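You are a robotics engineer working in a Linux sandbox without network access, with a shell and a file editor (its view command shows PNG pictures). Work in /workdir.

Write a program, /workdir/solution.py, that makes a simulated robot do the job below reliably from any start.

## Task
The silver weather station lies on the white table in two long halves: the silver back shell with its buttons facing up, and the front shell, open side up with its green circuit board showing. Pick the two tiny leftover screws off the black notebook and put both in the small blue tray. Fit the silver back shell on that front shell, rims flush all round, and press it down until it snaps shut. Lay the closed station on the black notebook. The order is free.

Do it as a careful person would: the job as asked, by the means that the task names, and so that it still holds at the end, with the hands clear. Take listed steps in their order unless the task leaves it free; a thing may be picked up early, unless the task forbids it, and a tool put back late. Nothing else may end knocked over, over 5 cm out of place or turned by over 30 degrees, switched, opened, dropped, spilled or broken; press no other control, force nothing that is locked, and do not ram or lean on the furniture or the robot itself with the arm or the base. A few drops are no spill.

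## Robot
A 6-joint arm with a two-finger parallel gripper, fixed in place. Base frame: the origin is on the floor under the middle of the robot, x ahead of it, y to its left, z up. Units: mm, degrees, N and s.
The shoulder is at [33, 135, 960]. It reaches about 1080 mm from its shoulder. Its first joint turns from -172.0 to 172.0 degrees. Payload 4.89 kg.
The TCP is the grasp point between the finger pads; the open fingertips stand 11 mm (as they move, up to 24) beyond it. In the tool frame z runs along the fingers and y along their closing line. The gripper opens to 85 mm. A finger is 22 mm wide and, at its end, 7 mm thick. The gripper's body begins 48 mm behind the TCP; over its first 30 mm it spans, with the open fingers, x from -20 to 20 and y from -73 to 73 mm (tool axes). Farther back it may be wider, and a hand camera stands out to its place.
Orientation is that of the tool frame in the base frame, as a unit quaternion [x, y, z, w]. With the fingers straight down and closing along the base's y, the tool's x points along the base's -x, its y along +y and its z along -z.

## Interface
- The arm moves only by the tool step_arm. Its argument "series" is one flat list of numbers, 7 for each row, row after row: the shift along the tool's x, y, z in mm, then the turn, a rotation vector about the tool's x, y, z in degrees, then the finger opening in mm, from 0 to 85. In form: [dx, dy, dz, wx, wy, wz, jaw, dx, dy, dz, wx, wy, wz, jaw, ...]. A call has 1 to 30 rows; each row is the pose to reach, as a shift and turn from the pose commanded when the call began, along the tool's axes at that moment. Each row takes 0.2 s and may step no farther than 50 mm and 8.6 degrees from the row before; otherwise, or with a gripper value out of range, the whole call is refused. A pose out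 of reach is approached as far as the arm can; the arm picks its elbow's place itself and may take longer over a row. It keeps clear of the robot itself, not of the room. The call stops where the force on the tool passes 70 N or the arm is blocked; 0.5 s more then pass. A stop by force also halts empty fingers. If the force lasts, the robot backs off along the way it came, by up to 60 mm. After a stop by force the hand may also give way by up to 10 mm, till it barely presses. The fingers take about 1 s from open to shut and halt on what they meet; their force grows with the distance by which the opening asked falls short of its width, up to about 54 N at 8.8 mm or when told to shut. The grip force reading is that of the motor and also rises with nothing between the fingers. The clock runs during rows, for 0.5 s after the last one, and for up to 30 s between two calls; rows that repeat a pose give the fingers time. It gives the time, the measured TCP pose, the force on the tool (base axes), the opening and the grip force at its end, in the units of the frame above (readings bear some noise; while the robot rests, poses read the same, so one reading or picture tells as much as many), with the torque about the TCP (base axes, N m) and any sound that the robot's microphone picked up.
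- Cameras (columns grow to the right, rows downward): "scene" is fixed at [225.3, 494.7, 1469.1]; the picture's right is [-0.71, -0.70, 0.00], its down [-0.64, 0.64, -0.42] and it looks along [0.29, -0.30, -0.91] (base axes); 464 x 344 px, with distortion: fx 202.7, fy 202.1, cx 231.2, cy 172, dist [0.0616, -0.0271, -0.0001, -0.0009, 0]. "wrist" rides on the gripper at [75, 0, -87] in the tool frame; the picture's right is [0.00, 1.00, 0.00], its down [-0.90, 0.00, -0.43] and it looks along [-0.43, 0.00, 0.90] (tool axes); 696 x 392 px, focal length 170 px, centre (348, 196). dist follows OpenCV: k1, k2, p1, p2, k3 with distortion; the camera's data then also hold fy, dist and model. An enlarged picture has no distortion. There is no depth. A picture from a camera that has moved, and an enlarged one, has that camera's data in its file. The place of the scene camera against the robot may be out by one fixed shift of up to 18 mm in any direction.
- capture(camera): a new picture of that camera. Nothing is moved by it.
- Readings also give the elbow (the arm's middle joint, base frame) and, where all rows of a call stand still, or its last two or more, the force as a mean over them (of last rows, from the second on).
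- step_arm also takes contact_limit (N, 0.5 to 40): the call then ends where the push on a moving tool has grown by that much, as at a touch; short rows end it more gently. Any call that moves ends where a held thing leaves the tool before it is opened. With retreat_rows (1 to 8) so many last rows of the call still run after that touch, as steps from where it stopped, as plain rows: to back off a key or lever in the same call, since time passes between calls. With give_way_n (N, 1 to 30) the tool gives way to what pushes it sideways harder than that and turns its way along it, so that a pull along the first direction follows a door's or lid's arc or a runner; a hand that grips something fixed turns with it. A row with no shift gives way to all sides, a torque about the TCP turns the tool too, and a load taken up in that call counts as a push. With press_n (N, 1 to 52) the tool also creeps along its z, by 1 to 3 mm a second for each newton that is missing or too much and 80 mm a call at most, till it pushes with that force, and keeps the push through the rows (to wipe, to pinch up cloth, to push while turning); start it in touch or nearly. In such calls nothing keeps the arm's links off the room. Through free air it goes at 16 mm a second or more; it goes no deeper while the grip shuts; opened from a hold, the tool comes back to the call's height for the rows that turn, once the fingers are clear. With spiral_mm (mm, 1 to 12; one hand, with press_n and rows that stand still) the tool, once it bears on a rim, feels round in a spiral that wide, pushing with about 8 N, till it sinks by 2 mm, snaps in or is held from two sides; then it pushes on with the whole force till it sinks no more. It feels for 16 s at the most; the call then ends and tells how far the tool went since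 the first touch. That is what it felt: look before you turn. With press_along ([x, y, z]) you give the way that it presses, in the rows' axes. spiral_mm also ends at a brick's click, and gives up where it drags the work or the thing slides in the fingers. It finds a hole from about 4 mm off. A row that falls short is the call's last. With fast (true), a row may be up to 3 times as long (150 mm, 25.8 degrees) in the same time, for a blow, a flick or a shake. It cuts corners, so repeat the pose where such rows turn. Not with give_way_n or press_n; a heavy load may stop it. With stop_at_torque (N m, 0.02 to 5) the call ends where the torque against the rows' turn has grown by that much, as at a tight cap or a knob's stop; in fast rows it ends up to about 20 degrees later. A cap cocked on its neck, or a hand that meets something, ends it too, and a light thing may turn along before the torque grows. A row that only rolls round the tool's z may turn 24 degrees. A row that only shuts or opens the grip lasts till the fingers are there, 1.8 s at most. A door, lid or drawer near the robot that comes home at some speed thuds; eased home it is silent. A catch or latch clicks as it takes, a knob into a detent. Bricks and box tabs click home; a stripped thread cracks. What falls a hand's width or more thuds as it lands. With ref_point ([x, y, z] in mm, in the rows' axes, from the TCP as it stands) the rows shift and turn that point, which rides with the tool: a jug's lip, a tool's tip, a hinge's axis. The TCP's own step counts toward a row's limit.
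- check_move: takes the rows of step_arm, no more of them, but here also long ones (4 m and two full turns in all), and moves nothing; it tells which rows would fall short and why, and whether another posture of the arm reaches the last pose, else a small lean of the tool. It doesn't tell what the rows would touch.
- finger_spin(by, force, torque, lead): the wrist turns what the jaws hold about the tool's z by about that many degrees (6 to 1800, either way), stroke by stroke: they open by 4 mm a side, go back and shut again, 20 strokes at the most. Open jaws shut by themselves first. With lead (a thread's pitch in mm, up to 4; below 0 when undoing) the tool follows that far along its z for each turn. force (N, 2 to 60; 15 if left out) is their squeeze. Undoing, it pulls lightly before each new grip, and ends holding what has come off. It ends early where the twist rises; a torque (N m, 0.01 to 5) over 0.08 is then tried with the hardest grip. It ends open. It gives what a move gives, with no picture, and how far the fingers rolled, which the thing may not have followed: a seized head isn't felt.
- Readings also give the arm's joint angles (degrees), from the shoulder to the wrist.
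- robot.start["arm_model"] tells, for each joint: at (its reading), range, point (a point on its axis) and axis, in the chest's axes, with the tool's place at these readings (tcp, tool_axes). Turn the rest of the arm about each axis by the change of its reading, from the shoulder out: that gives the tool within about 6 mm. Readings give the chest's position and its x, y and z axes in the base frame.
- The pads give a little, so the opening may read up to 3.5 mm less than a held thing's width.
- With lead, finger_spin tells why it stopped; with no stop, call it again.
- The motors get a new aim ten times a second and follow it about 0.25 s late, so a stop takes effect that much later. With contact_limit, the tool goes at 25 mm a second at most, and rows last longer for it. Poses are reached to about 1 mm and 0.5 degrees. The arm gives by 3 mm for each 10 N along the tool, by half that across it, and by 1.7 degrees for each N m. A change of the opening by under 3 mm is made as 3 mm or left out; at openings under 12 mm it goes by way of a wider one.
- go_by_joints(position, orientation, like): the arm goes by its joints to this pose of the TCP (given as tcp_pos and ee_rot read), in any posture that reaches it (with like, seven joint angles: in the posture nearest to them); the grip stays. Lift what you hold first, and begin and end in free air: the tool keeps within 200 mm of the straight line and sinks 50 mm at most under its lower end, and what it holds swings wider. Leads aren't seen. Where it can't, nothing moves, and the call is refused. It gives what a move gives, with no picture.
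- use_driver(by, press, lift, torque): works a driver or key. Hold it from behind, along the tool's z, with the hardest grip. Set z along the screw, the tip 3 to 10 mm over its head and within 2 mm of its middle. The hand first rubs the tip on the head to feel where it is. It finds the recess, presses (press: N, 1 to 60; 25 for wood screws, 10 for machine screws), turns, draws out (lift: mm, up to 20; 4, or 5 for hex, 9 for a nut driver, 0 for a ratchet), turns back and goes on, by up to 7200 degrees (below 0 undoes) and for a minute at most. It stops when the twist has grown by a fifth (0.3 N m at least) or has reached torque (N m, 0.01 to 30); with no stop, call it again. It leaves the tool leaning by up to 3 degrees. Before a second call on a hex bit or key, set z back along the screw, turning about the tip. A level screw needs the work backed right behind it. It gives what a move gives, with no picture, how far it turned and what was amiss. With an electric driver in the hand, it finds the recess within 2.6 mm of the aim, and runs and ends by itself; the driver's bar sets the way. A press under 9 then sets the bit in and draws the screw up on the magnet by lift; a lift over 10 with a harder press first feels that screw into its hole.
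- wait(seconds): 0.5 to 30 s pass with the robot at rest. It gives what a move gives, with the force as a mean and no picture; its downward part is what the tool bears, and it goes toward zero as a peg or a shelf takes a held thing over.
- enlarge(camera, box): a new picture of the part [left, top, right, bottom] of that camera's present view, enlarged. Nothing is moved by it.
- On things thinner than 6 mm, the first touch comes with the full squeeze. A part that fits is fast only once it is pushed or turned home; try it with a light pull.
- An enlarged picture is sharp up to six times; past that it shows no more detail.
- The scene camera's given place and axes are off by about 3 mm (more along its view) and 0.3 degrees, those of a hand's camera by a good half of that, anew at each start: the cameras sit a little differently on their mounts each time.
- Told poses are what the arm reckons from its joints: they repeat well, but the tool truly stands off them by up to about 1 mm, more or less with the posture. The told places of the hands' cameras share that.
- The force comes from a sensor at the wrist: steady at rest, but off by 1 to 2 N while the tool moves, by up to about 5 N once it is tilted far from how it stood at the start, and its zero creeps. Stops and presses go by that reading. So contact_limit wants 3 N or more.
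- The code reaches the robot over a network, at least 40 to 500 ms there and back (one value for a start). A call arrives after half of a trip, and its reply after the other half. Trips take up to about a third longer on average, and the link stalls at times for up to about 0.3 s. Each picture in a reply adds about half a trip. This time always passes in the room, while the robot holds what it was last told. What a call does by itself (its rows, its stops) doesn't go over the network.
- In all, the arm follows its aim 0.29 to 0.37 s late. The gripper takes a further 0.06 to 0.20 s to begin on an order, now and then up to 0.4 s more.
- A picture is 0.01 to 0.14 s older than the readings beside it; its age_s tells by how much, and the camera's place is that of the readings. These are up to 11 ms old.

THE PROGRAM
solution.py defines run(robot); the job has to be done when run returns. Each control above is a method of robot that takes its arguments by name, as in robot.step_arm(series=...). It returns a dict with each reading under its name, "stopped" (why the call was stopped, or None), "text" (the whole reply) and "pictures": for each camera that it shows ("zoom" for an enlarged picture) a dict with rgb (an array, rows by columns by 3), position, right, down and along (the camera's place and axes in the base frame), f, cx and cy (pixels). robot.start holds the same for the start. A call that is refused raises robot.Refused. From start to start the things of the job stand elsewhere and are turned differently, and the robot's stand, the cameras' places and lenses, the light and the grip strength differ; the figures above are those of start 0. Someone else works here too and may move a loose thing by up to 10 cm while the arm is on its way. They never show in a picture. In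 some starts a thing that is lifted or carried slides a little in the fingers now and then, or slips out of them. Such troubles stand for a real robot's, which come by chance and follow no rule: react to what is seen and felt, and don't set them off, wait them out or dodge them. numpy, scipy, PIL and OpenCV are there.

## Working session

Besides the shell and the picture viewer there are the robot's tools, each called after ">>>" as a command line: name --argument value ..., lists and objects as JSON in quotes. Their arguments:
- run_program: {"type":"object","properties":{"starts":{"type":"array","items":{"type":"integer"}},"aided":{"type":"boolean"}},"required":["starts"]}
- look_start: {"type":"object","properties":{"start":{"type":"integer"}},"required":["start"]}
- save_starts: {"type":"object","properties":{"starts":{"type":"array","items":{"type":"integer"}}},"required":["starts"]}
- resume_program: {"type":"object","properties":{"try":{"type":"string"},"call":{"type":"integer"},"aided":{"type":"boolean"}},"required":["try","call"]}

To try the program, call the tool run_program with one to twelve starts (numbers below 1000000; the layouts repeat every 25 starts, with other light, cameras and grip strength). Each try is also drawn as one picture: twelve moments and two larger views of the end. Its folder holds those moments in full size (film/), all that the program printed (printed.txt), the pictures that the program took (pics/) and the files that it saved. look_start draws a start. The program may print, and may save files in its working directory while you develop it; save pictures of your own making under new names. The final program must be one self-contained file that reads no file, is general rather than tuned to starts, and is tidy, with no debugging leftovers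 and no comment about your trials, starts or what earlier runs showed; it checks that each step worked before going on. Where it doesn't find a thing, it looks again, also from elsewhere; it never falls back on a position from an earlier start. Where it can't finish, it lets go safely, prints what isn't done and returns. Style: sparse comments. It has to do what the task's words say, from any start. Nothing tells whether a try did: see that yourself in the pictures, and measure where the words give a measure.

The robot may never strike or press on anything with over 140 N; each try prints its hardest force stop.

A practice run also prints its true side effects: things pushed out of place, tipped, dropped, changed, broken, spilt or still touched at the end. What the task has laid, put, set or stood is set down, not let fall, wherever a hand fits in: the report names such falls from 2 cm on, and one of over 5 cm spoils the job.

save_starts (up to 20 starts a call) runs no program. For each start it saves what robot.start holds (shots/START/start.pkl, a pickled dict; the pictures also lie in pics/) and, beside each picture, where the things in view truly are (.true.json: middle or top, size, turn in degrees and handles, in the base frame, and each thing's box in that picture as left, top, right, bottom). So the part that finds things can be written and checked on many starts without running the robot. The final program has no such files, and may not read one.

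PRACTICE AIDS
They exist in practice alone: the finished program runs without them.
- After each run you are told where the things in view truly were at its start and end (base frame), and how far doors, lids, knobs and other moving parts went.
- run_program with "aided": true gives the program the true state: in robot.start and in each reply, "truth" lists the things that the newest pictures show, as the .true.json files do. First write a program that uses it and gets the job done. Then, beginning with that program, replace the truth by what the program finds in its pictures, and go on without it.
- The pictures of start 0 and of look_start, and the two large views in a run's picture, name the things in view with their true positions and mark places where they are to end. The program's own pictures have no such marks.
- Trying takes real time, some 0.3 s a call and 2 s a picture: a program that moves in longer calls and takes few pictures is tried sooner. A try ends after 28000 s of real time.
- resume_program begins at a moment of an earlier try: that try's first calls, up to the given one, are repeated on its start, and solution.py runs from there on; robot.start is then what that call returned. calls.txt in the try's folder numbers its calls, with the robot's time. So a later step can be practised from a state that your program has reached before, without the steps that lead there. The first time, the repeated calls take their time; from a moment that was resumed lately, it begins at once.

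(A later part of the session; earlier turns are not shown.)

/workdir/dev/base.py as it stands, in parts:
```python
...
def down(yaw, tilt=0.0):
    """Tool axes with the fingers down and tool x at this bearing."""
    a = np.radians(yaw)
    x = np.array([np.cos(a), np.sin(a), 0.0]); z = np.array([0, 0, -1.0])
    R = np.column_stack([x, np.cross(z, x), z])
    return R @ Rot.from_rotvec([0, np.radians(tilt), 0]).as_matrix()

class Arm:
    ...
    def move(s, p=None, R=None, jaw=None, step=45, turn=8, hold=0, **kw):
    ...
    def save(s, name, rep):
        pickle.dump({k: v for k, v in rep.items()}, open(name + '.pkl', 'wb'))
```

View /workdir/pics/a.png

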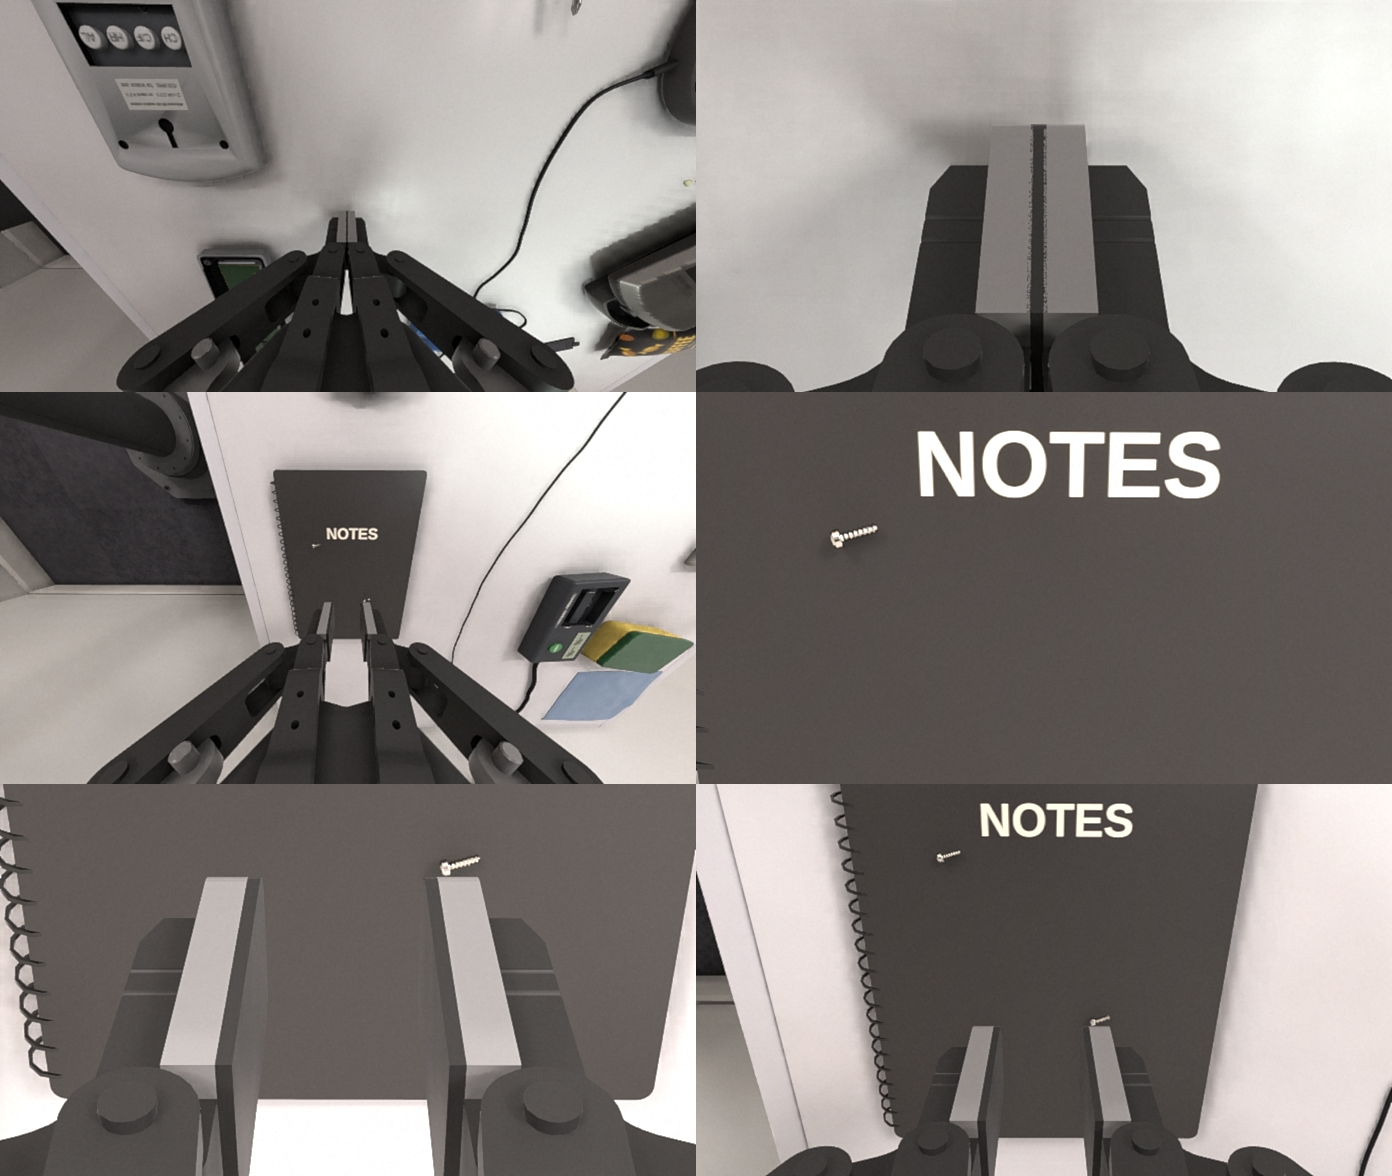

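```bash
cd /workdir && cat >> dev/base.py <<'E'

def brief(tag, r):
    print(tag, r['time_s'], r['tcp_pos'], r['contact_force'], r['ft_torque'], r['opening'], r['finger_force'], (r['stopped'] or '')[:40], [l[:200] for l in r['text'].split('\n') if not l.startswith(('time_s','tcp_pos','ee_rot','contact_f','ft_t','opening','finger_f','joint','elbow','chest','stopped in','mean force'))])

def proj(p, X):
    d = np.asarray(X, float) - p['position']
    z = d @ p['along']
    return np.stack([p['cx'] + p['f'] * (d @ p['right']) / z, p['cy'] + p['f'] * (d @ p['down']) / z], -1)

def unproj(p, uv, z):
    uv = np.asarray(uv, float)
    d = p['along'] + ((uv[..., :1] - p['cx']) * p['right'] + (uv[..., 1:] - p['cy']) * p['down']) / p['f']
    return p['position'] + d * (z - p['position'][2]) / d[..., 2:]

def zoom_at(robot, a, X, half=58):
    r = a.last
    R = Rot.from_quat(r['ee_rot']).as_matrix()
    cam = dict(position=np.array(r['tcp_pos']) + R @ [75, 0, -87], right=R[:, 1], down=R @ [-0.9022, 0, -0.4313], along=R @ [-0.4313, 0, 0.9022], f=170.2, cx=348, cy=196)
    u, v = proj(cam, X)
    h = half * 392 / 696
    u = np.clip(u, half, 696 - half); v = np.clip(v, h, 392 - h)
    return robot.enlarge(camera='wrist', box=[int(u - half), int(v - h), int(u + half), int(v + h)])
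E
cat > dev/ex3.py <<'E'

def run(robot):
    a = Arm(robot)
    T = {t['name']: t for t in robot.start['truth']}
    F = np.array(T['silver weather station']['centre']); N = np.array(T['notebook']['centre']); TR = np.array(T['screw tray']['centre'])
    R = down(135)
    a.move([N[0], N[1], 950], R, 85, hold=2)
    a.move([N[0] + 20, N[1] - 20, 880], R, 85, hold=2)
    r = robot.enlarge(camera='wrist', box=[248, 110, 448, 260])
    S = [np.array(t['centre']) for t in r['truth'] if 'case screw' in t['name']]
    print(S)
    for k, s in enumerate(S):
        a.move([s[0], s[1], 880], down(135), 85, hold=2)
        r = zoom_at(robot, a, s); p = r['pictures']['zoom']
        g = p['rgb'].mean(2); uv = proj(p, s)
        yy, xx = np.mgrid[:g.shape[0], :g.shape[1]]
        m = (g > np.median(g) + 50) & (np.hypot(xx - uv[0], yy - uv[1]) < 40)
        X = unproj(p, np.column_stack([xx[m], yy[m]]), 774.5)[:, :2]
        c = X.mean(0); ax = np.linalg.svd(X - c, full_matrices=False)[2][0]
        yaw = np.degrees(np.arctan2(ax[1], ax[0])); yaw = (yaw - 100) % 180 + 100
        print('screw', s, c, yaw)
        R = down(yaw)
        brief('above', a.move([c[0], c[1], 805], R, 16, hold=3))
        zoom_at(robot, a, s)
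        brief('touch', a.move([c[0], c[1], 790], R, 16, step=1.0, contact_limit=3))
        brief('lift', a.move(a.p + [0, 0, 0.3], hold=2))
        zoom_at(robot, a, s)
        brief('shut', a.move(jaw=0, hold=4))
        zoom_at(robot, a, s)
        brief('up', a.move(a.p + [0, 0, 40], step=10))
        r = zoom_at(robot, a, a.p - [0, 0, 22]); print([t for t in r['truth'] if 'case screw' in t['name']])
        a.move(a.p + [0, 0, 40])
        R = down(216)
        brief('tray', a.move([TR[0], TR[1], 860], R))
        a.move([TR[0], TR[1], 800], R)
        brief('touch', a.move([TR[0], TR[1], 780], R, step=1.0, contact_limit=3))
        brief('lift', a.move(a.p + [0, 0, 2]))
        brief('open', a.move(jaw=14, hold=3))
        brief('up', a.move(a.p + [0, 0, 60], hold=1))
        a.move(jaw=70)
        r = zoom_at(robot, a, TR, 90); print([t for t in r['truth'] if 'screw' in t['name']])
        a.move(a.p + [0, 0, 40])
E
cat dev/base.py dev/ex3.py > solution.py
cat > dev/show.py <<'E'
import cv2,numpy as np,glob,sys
d=sys.argv[1]; lo=int(sys.argv[2]) if len(sys.argv)>2 else 0; hi=int(sys.argv[3]) if len(sys.argv)>3 else 999
cols=int(sys.argv[4]) if len(sys.argv)>4 else 3
d=sorted(glob.glob(f'runs/{d}*'))[0]
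fs=[f for f in sorted(glob.glob(d+'/pics/*.png')) if not f.split('/')[-1].startswith('000')]
print(len(fs)); fs=fs[lo:hi]
I=[]
w=1860//cols if cols>2 else 696; h=w*392//696
for f in fs:
    im=cv2.resize(cv2.imread(f),(w,h),interpolation=cv2.INTER_AREA); cv2.putText(im,f.split('/')[-1][:-4],(5,20),0,0.6,(0,0,255),2); I.append(im)
while len(I)%cols: I.append(I[0]*0)
cv2.imwrite('pics/a.png',np.vstack([np.hstack(I[i:i+cols]) for i in range(0,len(I),cols)]))
E
```

```text
(no output)
```

>>> run_program --starts '[0]' --aided true

```text
start 0: the program ran to its end; ended at 62 s after 45 calls; force stops 0; side effects: none; picture: runs/006_start0/film.png
truly, at the start (base frame, mm): screw tray middle [720.0, 652.0, 770.0], turned -144.0 degrees; silver weather station middle [566.0, 495.0, 767.0], turned -45.0 degrees; notebook middle [750.0, 283.0, 766.0], turned 45.0 degrees
truly, at the end (base frame, mm): case screw middle [725.0, 630.0, 767.0], turned 144.0 degrees; screw tray middle [722.0, 647.0, 770.0], turned -143.0 degrees; case screw middle [708.0, 651.0, 767.0], turned -30.0 degrees; silver weather station middle [566.0, 495.0, 767.0], turned -45.0 degrees; notebook middle [750.0, 283.0, 766.0], turned 45.0 degrees; grey station talk button middle [769.0, 791.0, 786.0], slid to -0.0 (shut 0.0, open 1.0); grey station battery cover middle [873.0, 719.0, 762.0], turned -109.0 degrees; stand cord middle [865.0, 501.0, 765.0]; grey station front shell middle [755.0, 909.0, 784.0], turned -83.0 degrees; grey station back shell middle [780.0, 897.0, 769.0], turned -78.0 degrees; toffee bag middle [916.0, 823.0, 769.0]; weather station stand middle [603.0, 921.0, 789.0], turned -89.0 degrees; charger second slot spring middle [965.0, 474.0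, 783.0], slid to -0.0 (shut 0.0, open 2.0); charger first slot spring middle [983.0, 494.0, 783.0], slid to -0.0 (shut 0.0, open 2.0); rechargeable tray middle [1029.0, 647.0, 767.0], turned -42.0 degrees; rechargeable battery middle [1044.0, 634.0, 771.0], turned 45.0 degrees
truly, parts that move: silver station channel button slides from 0 (shut) to 1 (open) mm: -0 at the start, -0 to -0 on the way, -0 at the end; silver station unit button slides from 0 (shut) to 1 (open) mm: -0 at the start, -0 to -0 on the way, -0 at the end; silver station hour button slides from 0 (shut) to 1 (open) mm: -0 at the start, -0 to -0 on the way, -0 at the end; silver station alarm button slides from 0 (shut) to 1 (open) mm: -0 at the start, -0 to -0 on the way, -0 at the end; grey station talk button slides from 0 (shut) to 1 (open) mm: -0 at the start, -0 to -0 on the way, -0 at the end; charger second slot spring slides from 0 (shut) to 2 (open) mm: -0 at the start, -0 to -0 on the way, -0 at the end; charger first slot spring slides from 0 (shut) to 2 (open) mm: -0 at the start, -0 to -0 on the way, -0 at the end
0, 276.0, 815.0], 'size': [4.0, 4.0, 9.0], 'yaw': -47.0, 'tilt': 84, 'foot_top_z': [812.0, 817.0]}]
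tray 21.4 [722.7, 631.1, 859.8] [0.2, -0.3, -0.2] [0.03, 0.02, 0.0] 3.1 48.3  ['out of reach, approached as far as the arm can: row 9 (row 9: joint 3 at its end (1 is at the shoulder); short by 21.0 mm and 1.0 degrees)']
touch 25.8 [723.1, 631.4, 789.2] [-0.3, -0.6, 1.0] [0.08, -0.07, 0.01] 3.1 48.6 stopped in row 14: the force on the tool []
lift 26.7 [723.0, 631.3, 790.9] [-1.3, -0.8, -0.6] [0.1, -0.2, 0.01] 3.1 48.9  []
open 28.4 [723.0, 631.2, 790.9] [-1.7, -0.6, -0.4] [0.08, -0.25, 0.0] 13.9 0.0  []
up 29.7 [722.9, 630.7, 850.6] [0.2, -0.4, -0.6] [0.07, 0.02, 0.0] 13.9 0.0  []
[{'name': 'case screw', 'centre': [726.0, 628.0, 767.0], 'size': [4.0, 4.0, 9.0], 'yaw': 144.0, 'tilt': 85, 'foot_top_z': [764.0, 770.0]}, {'name': 'screw tray', 'centre': [724.0, 647.0, 770.0], 'size': [90.0, 70.0, 16.0], 'yaw': -143.0, 'tilt': 2, 'foot_top_z': [760.0, 779.0]}]
screw [701. 283. 774.] [701.06645533 282.15787317] 243.0429429286021
above 39.9 [709.0, 281.5, 796.8] [-2.8, 1.9, 11.2] [0.01, 0.09, -0.06] 16.7 1.4  []
touch 41.3 [708.9, 281.4, 797.0] [-0.3, -0.4, 0.1] [0.04, -0.05, 0.0] 16.3 0.2 stopped in row 3: the force on the tool  []
lift 42.6 [708.9, 280.1, 797.0] [-0.5, -0.2, -0.5] [0.03, -0.06, 0.01] 16.3 0.0  []
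shut 45.0 [708.9, 280.1, 797.0] [0.2, -0.5, -0.4] [0.09, 0.03, 0.0] 3.1 49.0  []
up 46.6 [708.7, 280.2, 837.6] [-0.5, -0.5, -0.9] [0.07, -0.06, 0.0] 3.1 48.8  []
[{'name': 'case screw', 'centre': [709.0, 280.0, 821.0], 'size': [4.0, 4.0, 9.0], 'yaw': 46.0, 'tilt': 6, 'foot_top_z': [816.0, 825.0]}]
tray 50.2 [708.4, 650.0, 861.2] [0.2, 0.1, -0.3] [-0.02, 0.02, 0.01] 3.1 48.3  []
touch 55.0 [710.2, 651.3, 789.0] [-1.1, -0.5, 0.7] [0.08, -0.15, -0.01] 3.1 49.1 stopped in row 15: the force on the tool []
lift 55.9 [710.2, 651.1, 791.0] [-0.7, -1.0, -0.1] [0.13, -0.09, 0.01] 3.1 48.2  []
open 57.6 [710.3, 651.1, 791.0] [-0.5, -0.9, 0.2] [0.11, -0.07, 0.0] 13.9 0.1  []
up 58.8 [709.3, 650.4, 850.6] [0.2, 0.4, -0.5] [-0.05, 0.04, -0.02] 13.9 0.0  []
[{'name': 'case screw', 'centre': [725.0, 630.0, 767.0], 'size': [4.0, 4.0, 9.0], 'yaw': 144.0, 'tilt': 85, 'foot_top_z': [764.0, 769.0]}, {'name': 'screw tray', 'centre': [722.0, 647.0, 770.0], 'size': [90.0, 70.0, 16.0], 'yaw': -143.0, 'tilt': 2, 'foot_top_z': [760.0, 779.0]}, {'name': 'case screw', 'centre': [708.0, 651.0, 767.0], 'size': [4.0, 4.0, 9.0], 'yaw': -30.0, 'tilt': 85, 'foot_top_z': [764.0, 769.0]}]
```

```bash
cd /workdir && cut -c1-250 runs/006_start0/printed.txt | head -12; python3 dev/show.py 006
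```

```text
[array([793., 276., 774.]), array([701., 283., 774.])]
screw [793. 276. 774.] [793.07427717 275.25458475] 243.63261250444268
above 9.4 [793.1, 275.6, 805.2] [-0.3, -0.3, -0.3] [0.04, -0.02, -0.01] 16.3 0.0  []
touch 12.3 [793.0, 275.7, 796.8] [0.1, 0.4, 0.1] [-0.05, 0.02, 0.0] 16.3 0.0 stopped in row 11: the force on the tool []
lift 13.6 [793.0, 275.7, 796.8] [0.1, 0.4, -0.1] [-0.05, 0.02, 0.0] 16.3 0.0  []
shut 16.0 [793.0, 275.7, 796.8] [-0.2, 0.4, -0.2] [-0.05, -0.01, -0.01] 3.1 48.9  []
up 17.6 [793.1, 275.5, 837.2] [-0.9, -0.2, -1.2] [0.04, -0.12, 0.0] 3.1 48.7  []
[{'name': 'case screw', 'centre': [793.0, 276.0, 815.0], 'size': [4.0, 4.0, 9.0], 'yaw': -47.0, 'tilt': 84, 'foot_top_z': [812.0, 817.0]}]
tray 21.4 [722.7, 631.1, 859.8] [0.2, -0.3, -0.2] [0.03, 0.02, 0.0] 3.1 48.3  ['out of reach, approached as far as the arm can: row 9 (row 9: joint 3 at its end (1 is at the shoulder); short by 21.0 mm and 1.0 degrees)']
touch 25.8 [723.1, 631.4, 789.2] [-0.3, -0.6, 1.0] [0.08, -0.07, 0.01] 3.1 48.6 stopped in row 14: the force on the tool []
lift 26.7 [723.0, 631.3, 790.9] [-1.3, -0.8, -0.6] [0.1, -0.2, 0.01] 3.1 48.9  []
open 28.4 [723.0, 631.2, 790.9] [-1.7, -0.6, -0.4] [0.08, -0.25, 0.0] 13.9 0.0  []
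13
```

View /workdir/pics/a.png

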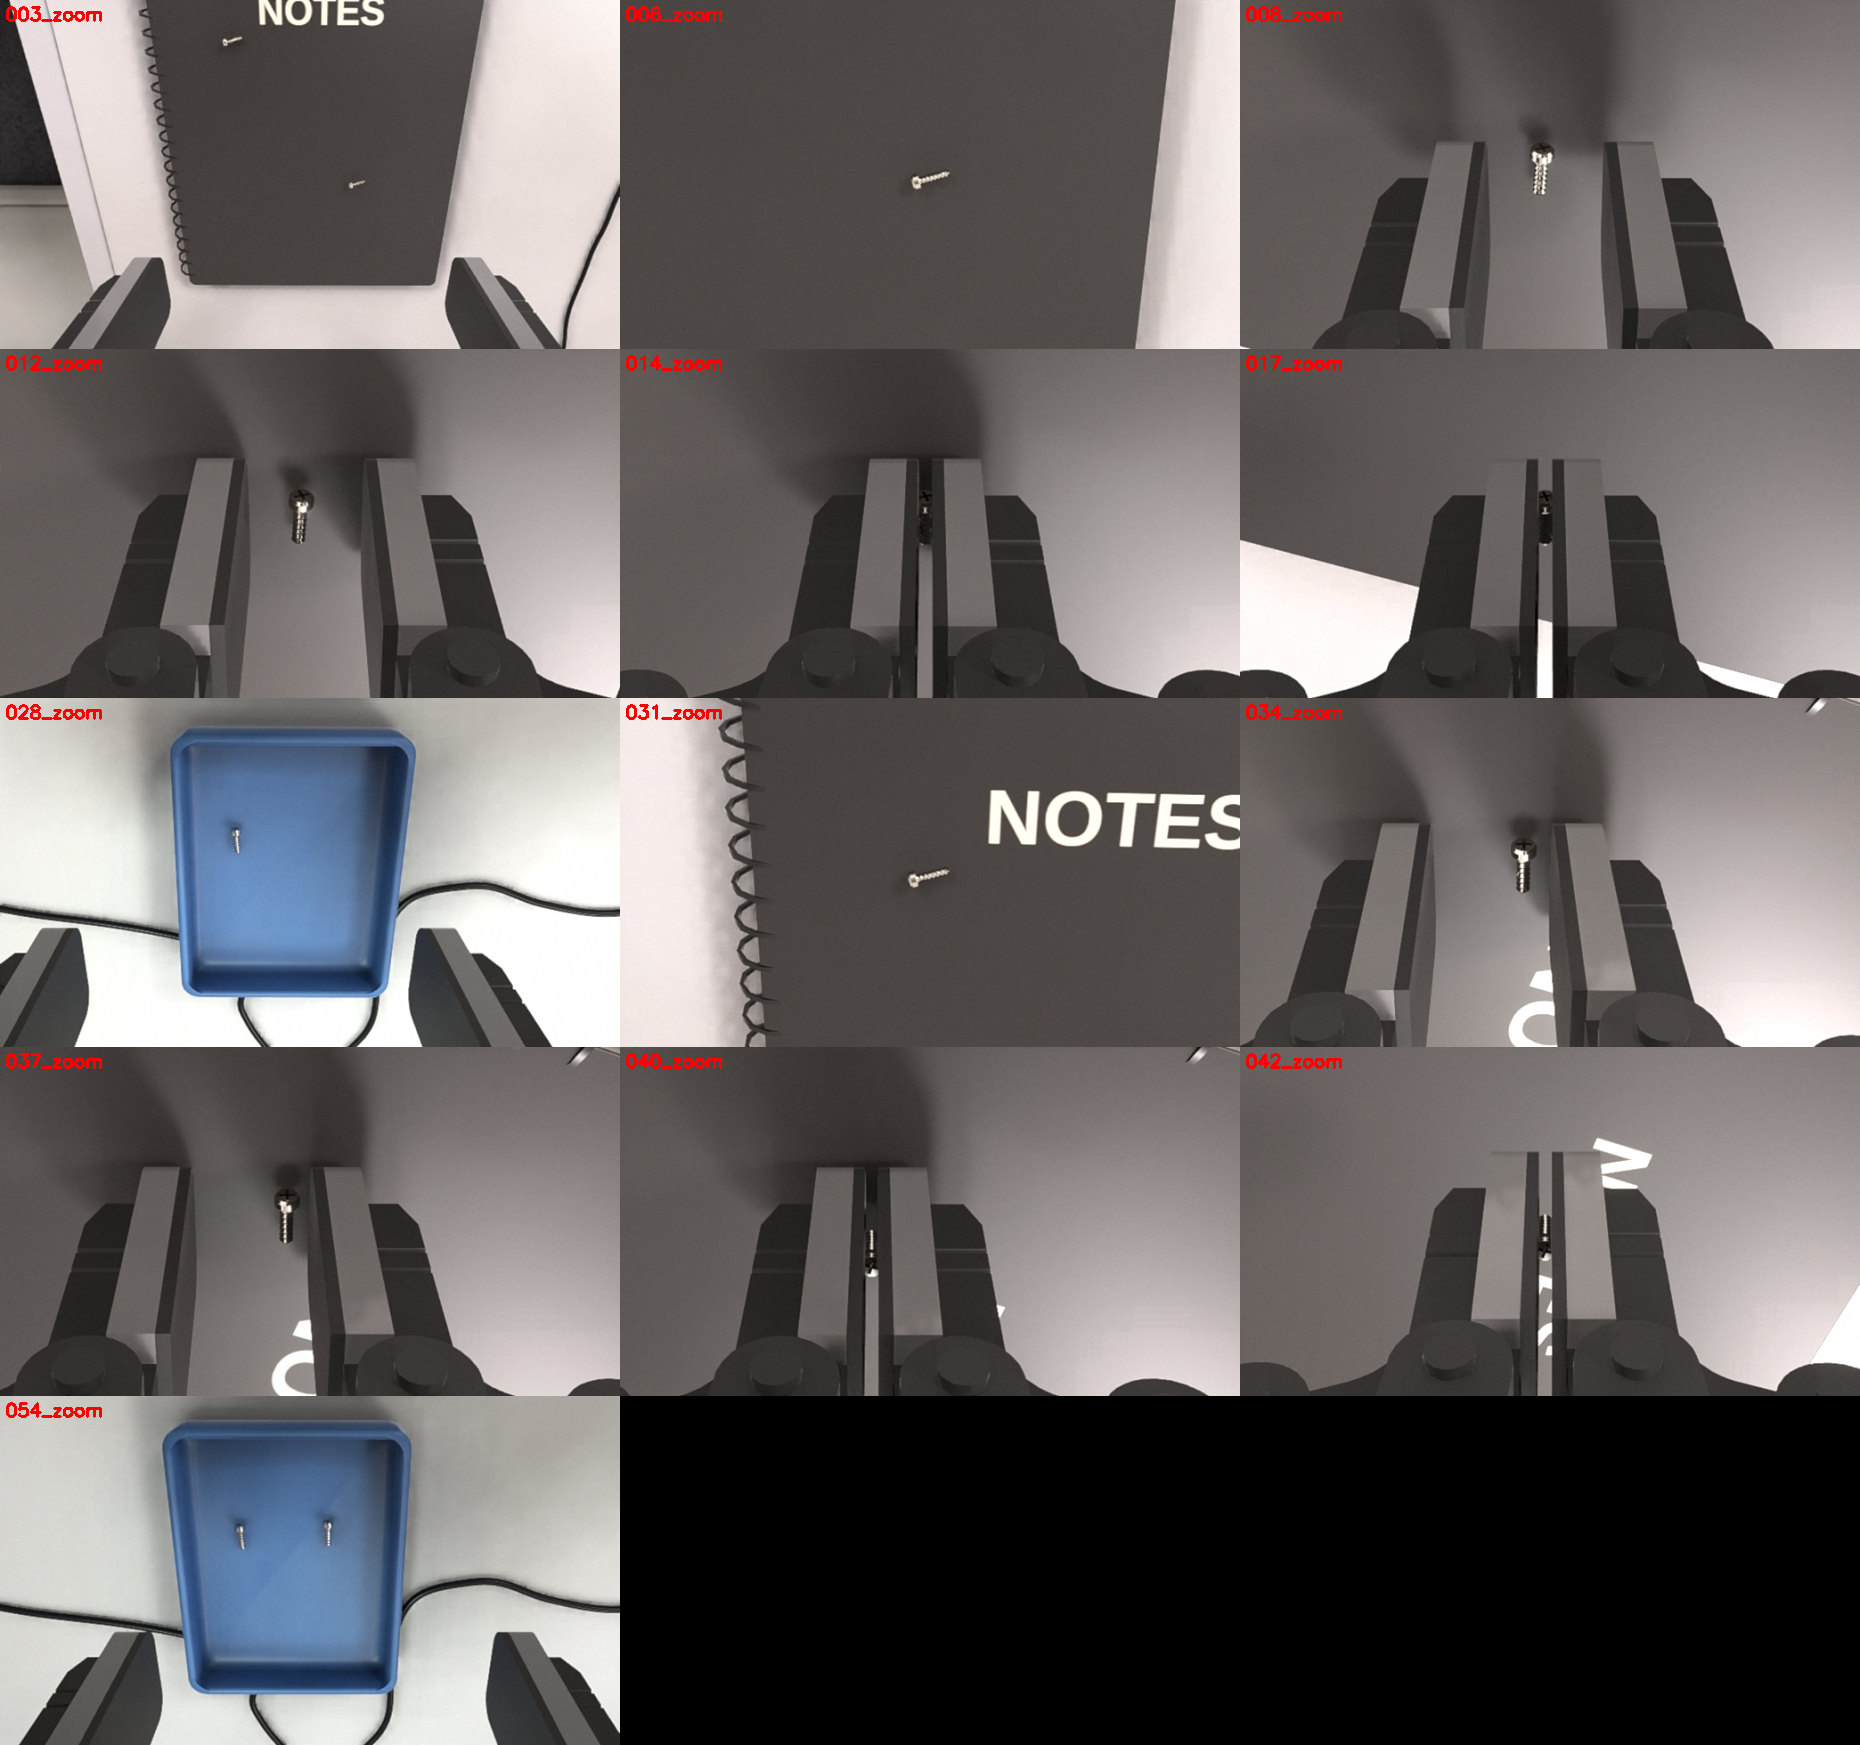

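```bash
cd /workdir && cat > dev/ex4.py <<'E'

def run(robot):
    a = Arm(robot)
    T = {t['name']: t for t in robot.start['truth']}
    F = np.array(T['silver weather station']['centre']); B = F + [-212, 212, 0]
    u = np.array([1, -1, 0]) / 2 ** .5; v = np.array([1, 1, 0]) / 2 ** .5
    a.move([F[0], F[1], 1000], down(135))
    for nm, P in (('F', F), ('B', B)):
        for k, (yaw, tilt, du, dv, z) in enumerate([(135, 25.5, 0, 0, 950), (135, 25.5, 0, -70, 950), (135, 0, -100, 0, 950), (225, 0, 0, -110, 930), (225, -25, 0, -190, 900), (315, 0, 100, 0, 950), (315, 25.5, 0, 0, 950), (315, 25.5, 0, 60, 950)]):
            R = down(yaw, tilt)
            c = np.array([P[0], P[1], z]) + du * u + dv * v
            r = a.move(c - R @ [75, 0, -87], R, hold=5)
            brief(nm, r)
            if yaw == 225:
                pts = [P + s * u + [0, 0, 7] for s in (-65, 65)]
            else:
                pts = [P + s * u + [0, 0, 7] for s in (-85, 0, 85)]
            for j, X in enumerate(pts):
                r = zoom_at(robot, a, X, 80); a.save(f'{nm}_{k}_{j}', r)
        a.move(a.p + [0, 0, 50], down(225))
E
cat dev/base.py dev/ex4.py > solution.py
```

```text
(no output)
```

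>>> run_program --starts '[0]' --aided true

```text
start 0: the program ran to its end; ended at 60 s after 63 calls; force stops 0; side effects: none; picture: runs/007_start0/film.png
truly, at the start (base frame, mm): screw tray middle [720.0, 652.0, 770.0], turned -144.0 degrees; silver weather station middle [566.0, 495.0, 767.0], turned -45.0 degrees; notebook middle [750.0, 283.0, 766.0], turned 45.0 degrees
truly, at the end (base frame, mm): screw tray middle [720.0, 652.0, 770.0], turned -144.0 degrees; silver weather station middle [566.0, 495.0, 767.0], turned -45.0 degrees; notebook middle [750.0, 283.0, 766.0], turned 45.0 degrees; silver station battery cover middle [303.0, 758.0, 779.0], turned -45.0 degrees; silver station back shell middle [354.0, 707.0, 770.0], turned -45.0 degrees; silver station channel button middle [398.0, 688.0, 777.0], slid to -0.0 (shut 0.0, open 1.0); silver station unit button middle [390.0, 680.0, 778.0], slid to -0.0 (shut 0.0, open 1.0); silver station hour button middle [381.0, 671.0, 778.0], slid to -0.0 (shut 0.0, open 1.0); silver station alarm button middle [373.0, 663.0, 778.0], slid to -0.0 (shut 0.0, open 1.0); cross-head screwdriver middle [449.0, 866.0, 769.0], turned -25.0 degrees; outdoor sensor middle [424.0, 1039.0, 773.0], turned -37.0 degrees; weather station stand middle [603.0, 921.0, 789.0], turned -89.0 degrees; tester button middle [226.0, 1052.0, 784.0], slid to -0.0 (shut 0.0, open 1.0); plastic pry tool middle [142.0, 989.0, 763.0], turned -45.0 degrees; battery tester middle [216.0, 1085.0, 771.0], turned -51.0 degrees; grey station front shell middle [755.0, 909.0, 784.0], turned -83.0 degrees
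truly, parts that move: silver station hour button slides from 0 (shut) to 1 (open) mm: -0 at the start, -0 to -0 on the way, -0 at the end; silver station unit button slides from 0 (shut) to 1 (open) mm: -0 at the start, -0 to -0 on the way, -0 at the end; silver station alarm button slides from 0 (shut) to 1 (open) mm: -0 at the start, -0 to -0 on the way, -0 at the end; silver station channel button slides from 0 (shut) to 1 (open) mm: -0 at the start, -0 to -0 on the way, -0 at the end; silver station talk button slides from 0 (shut) to 1 (open) mm: -0 at the start, -0 to -0 on the way, -0 at the end; tester button slides from 0 (shut) to 1 (open) mm: -0 at the start, -0 to -0 on the way, -0 at the end
F 4.7 [586.9, 473.5, 839.5] [-1.0, -0.9, -0.2] [0.12, -0.09, -0.12] 85.3 0.1  []
F 7.1 [537.6, 424.0, 839.5] [-1.1, -1.5, -0.5] [0.21, -0.09, -0.14] 85.3 0.0  []
F 10.0 [548.6, 512.3, 862.6] [-0.3, -0.5, -0.5] [0.06, -0.05, -0.02] 85.3 0.0  []
F 14.5 [541.2, 470.1, 842.4] [-1.0, -0.6, 0.2] [0.08, -0.14, -0.02] 85.3 0.0  []
F 17.2 [506.0, 434.8, 852.6] [-0.8, -0.3, -0.4] [0.11, -0.1, -0.04] 85.3 0.1  []
F 21.5 [583.5, 477.4, 862.6] [-0.6, 0.2, -0.8] [-0.05, -0.1, 0.0] 85.3 0.0  []
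F 24.4 [544.9, 516.3, 839.3] [0.2, 0.2, 0.0] [-0.05, -0.01, -0.01] 85.3 0.1  []
F 26.9 [587.0, 558.5, 839.0] [0.1, -0.2, 0.4] [0.04, -0.02, 0.02] 85.3 0.0  []
B 34.6 [374.9, 685.3, 839.2] [-0.5, -1.2, -0.3] [0.16, -0.01, -0.11] 85.3 0.1  []
B 37.0 [325.5, 636.1, 839.2] [0.1, -1.6, -0.8] [0.23, 0.09, -0.1] 85.3 0.0  []
B 39.9 [336.2, 724.1, 862.8] [-0.1, -0.6, -0.4] [0.09, -0.02, 0.0] 85.3 0.0  []
B 44.4 [328.9, 682.1, 843.0] [0.2, 0.0, -0.5] [0.02, 0.03, 0.0] 85.3 0.1  []
B 47.1 [293.5, 646.1, 853.1] [0.8, -0.1, 0.4] [0.05, 0.12, 0.01] 85.3 0.1  []
B 51.5 [371.2, 689.0, 862.9] [-1.6, 0.3, -0.3] [-0.05, -0.23, 0.0] 85.3 0.1  []
B 54.3 [332.1, 728.2, 839.5] [0.4, -0.4, 0.4] [0.04, 0.03, 0.0] 85.3 0.2  []
B 56.8 [375.1, 770.4, 838.7] [0.6, -0.6, 0.6] [0.06, 0.06, -0.01] 85.3 0.0  []
```

```bash
cd /workdir && python3 dev/show.py 007 6 18; cp pics/a.png pics/b.png; python3 dev/show.py 007 28 40
```

```text
44
44
```

View /workdir/pics/b.png

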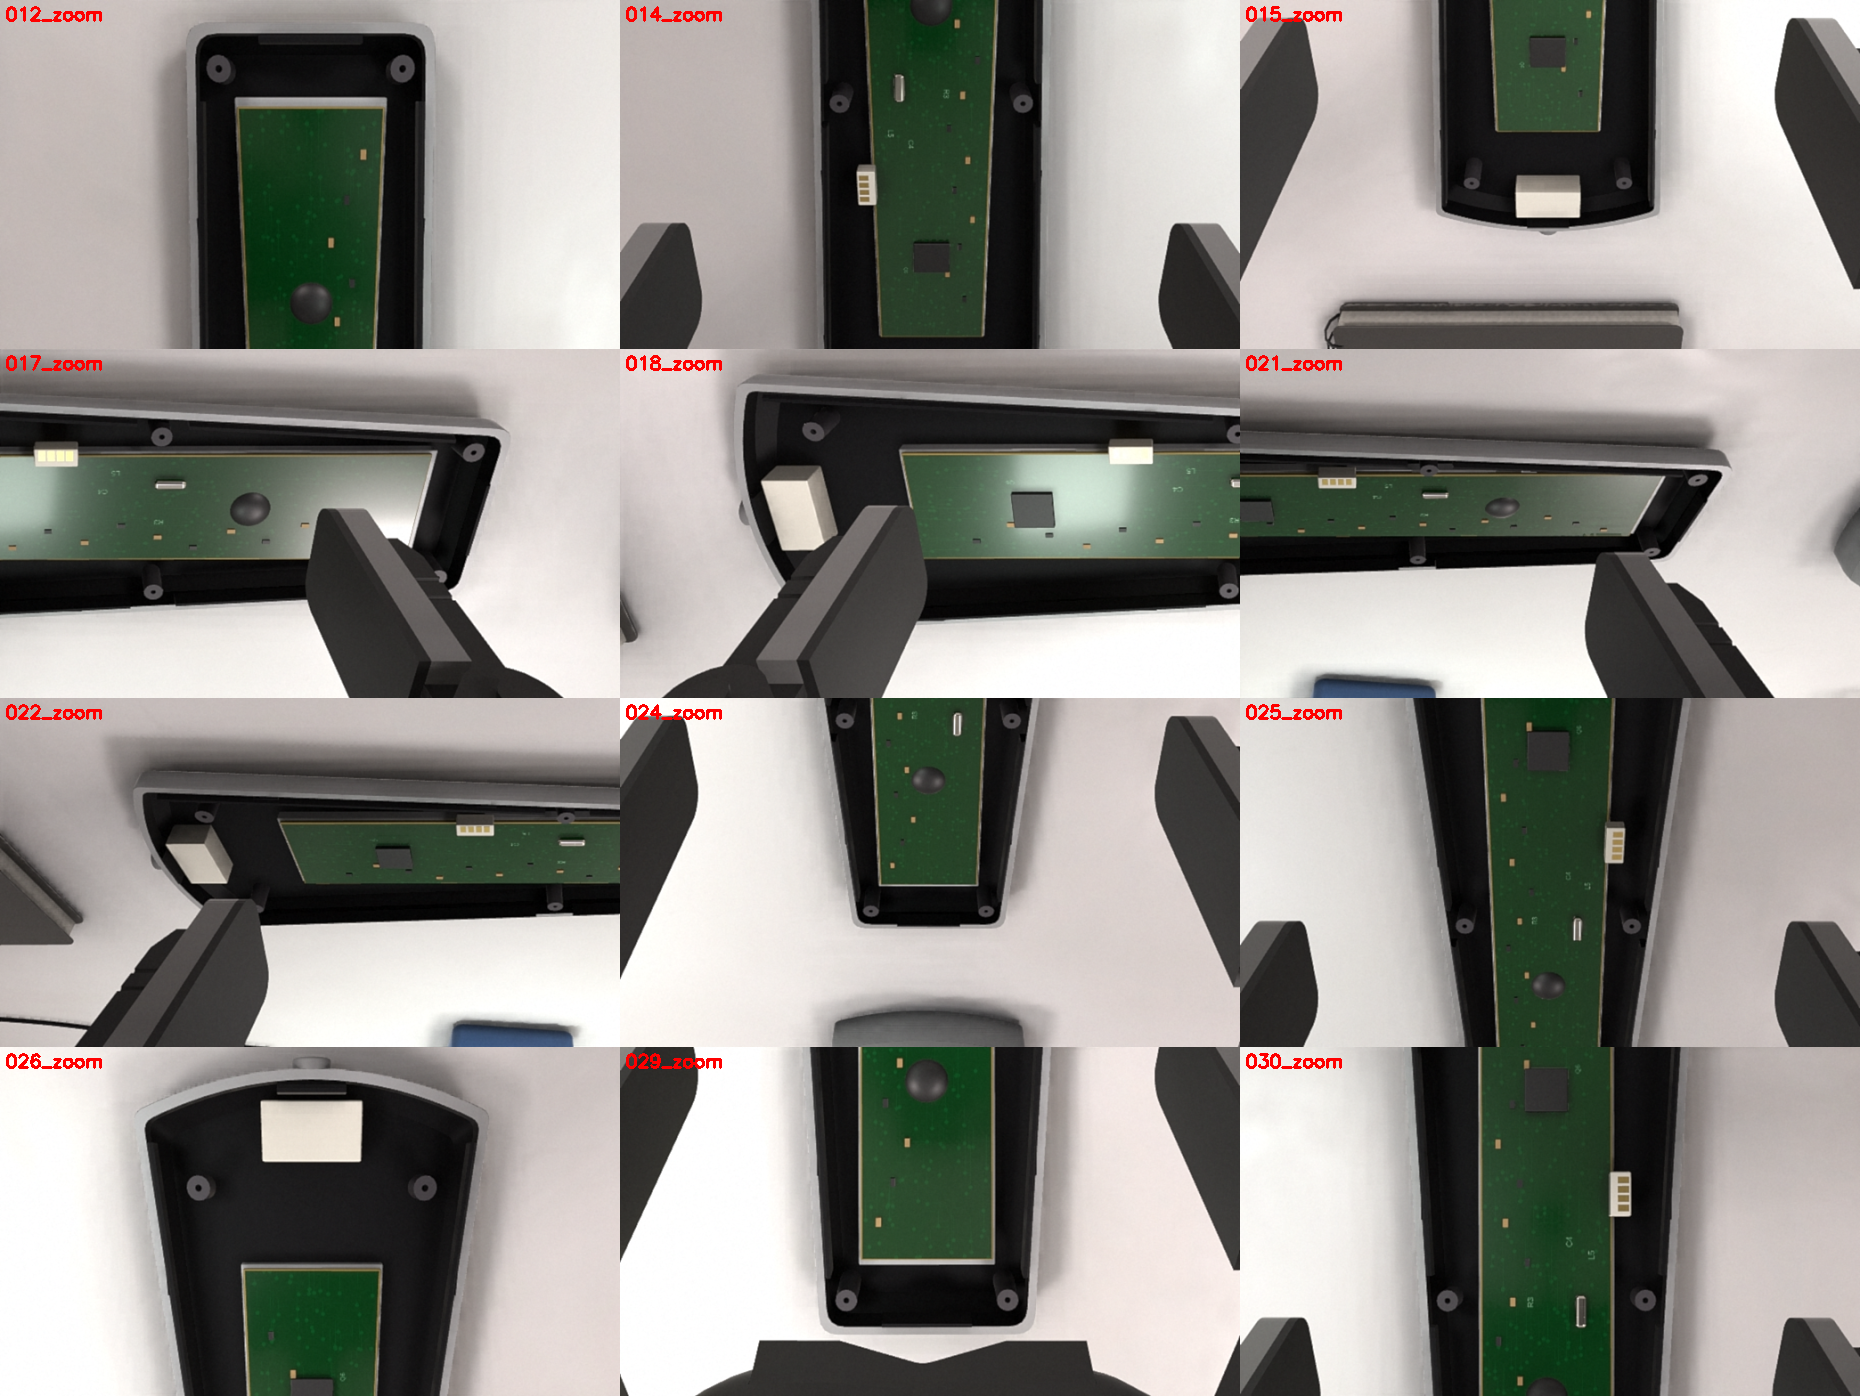

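View /workdir/pics/a.png

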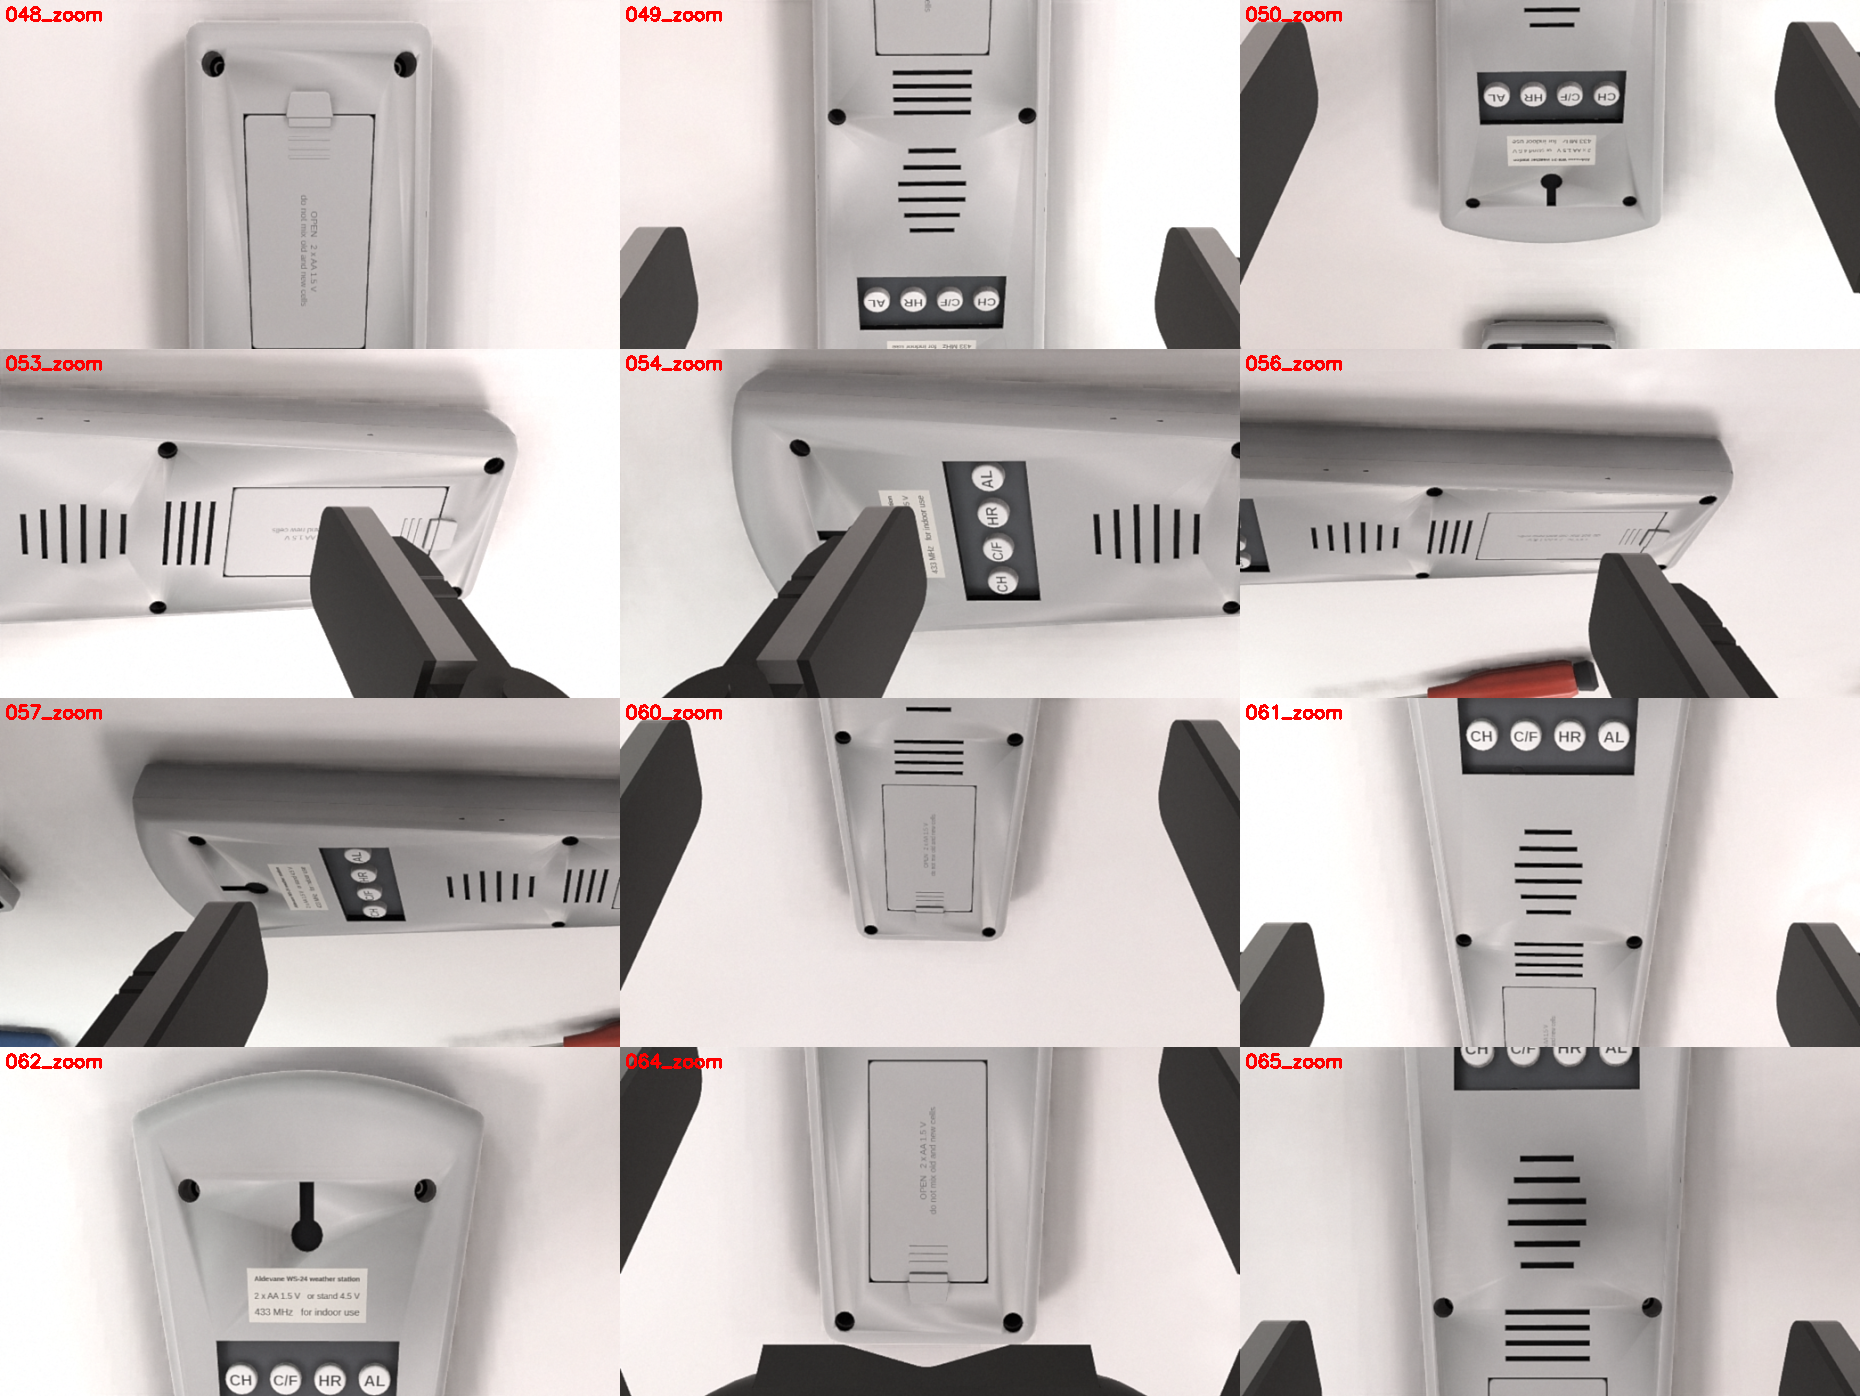

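```bash
cd /workdir && cat > dev/ortho0.py <<'E'
import sys; sys.path.insert(0,'dev')
from base import *
def ortho(p, o, ex, ey, xr, yr, res):
    xs=np.arange(xr[0],xr[1]+1e-6,res); ys=np.arange(yr[1],yr[0]-1e-6,-res)
    X=o+xs[None,:,None]*ex+ys[:,None,None]*ey
    uv=proj(p,X).astype(np.float32)
    im=cv2.remap(p['rgb'],uv[...,0]-.5,uv[...,1]-.5,cv2.INTER_CUBIC)
    ok=(uv[...,0]>1)&(uv[...,0]<695)&(uv[...,1]>1)&(uv[...,1]<391)
    return im,ok
u=np.array([1,-1,0])/2**.5;v=np.array([1,1,0])/2**.5
if __name__=='__main__':
  out=[]
  for nm,o in (('F',np.array([566,495,774.])),('B',np.array([354,707,780.]))):
    acc=None
    for j in (0,2,1):
        p=pickle.load(open(f'runs/007_start0/{nm}_0_{j}.pkl','rb'))['pictures']['zoom']
        im,ok=ortho(p,o,u,v,(-130,130),(-50,50),1/7)
        if acc is None: acc=im
        acc[ok]=im[ok]
    acc=acc[:,:,::-1].copy()
    for x in range(-120,121,10): cv2.line(acc,((x+130)*7,0),((x+130)*7,15),(0,0,255)); cv2.putText(acc,str(x),((x+130)*7-10,30),0,.4,(0,0,255))
    for y in range(-40,41,10): cv2.line(acc,(0,(50-y)*7),(15,(50-y)*7),(0,0,255)); cv2.putText(acc,str(y),(16,(50-y)*7+4),0,.4,(0,0,255))
    out.append(acc)
  cv2.imwrite('pics/a.png',np.vstack(out))
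E
python3 dev/ortho0.py
```

```text
(no output)
```

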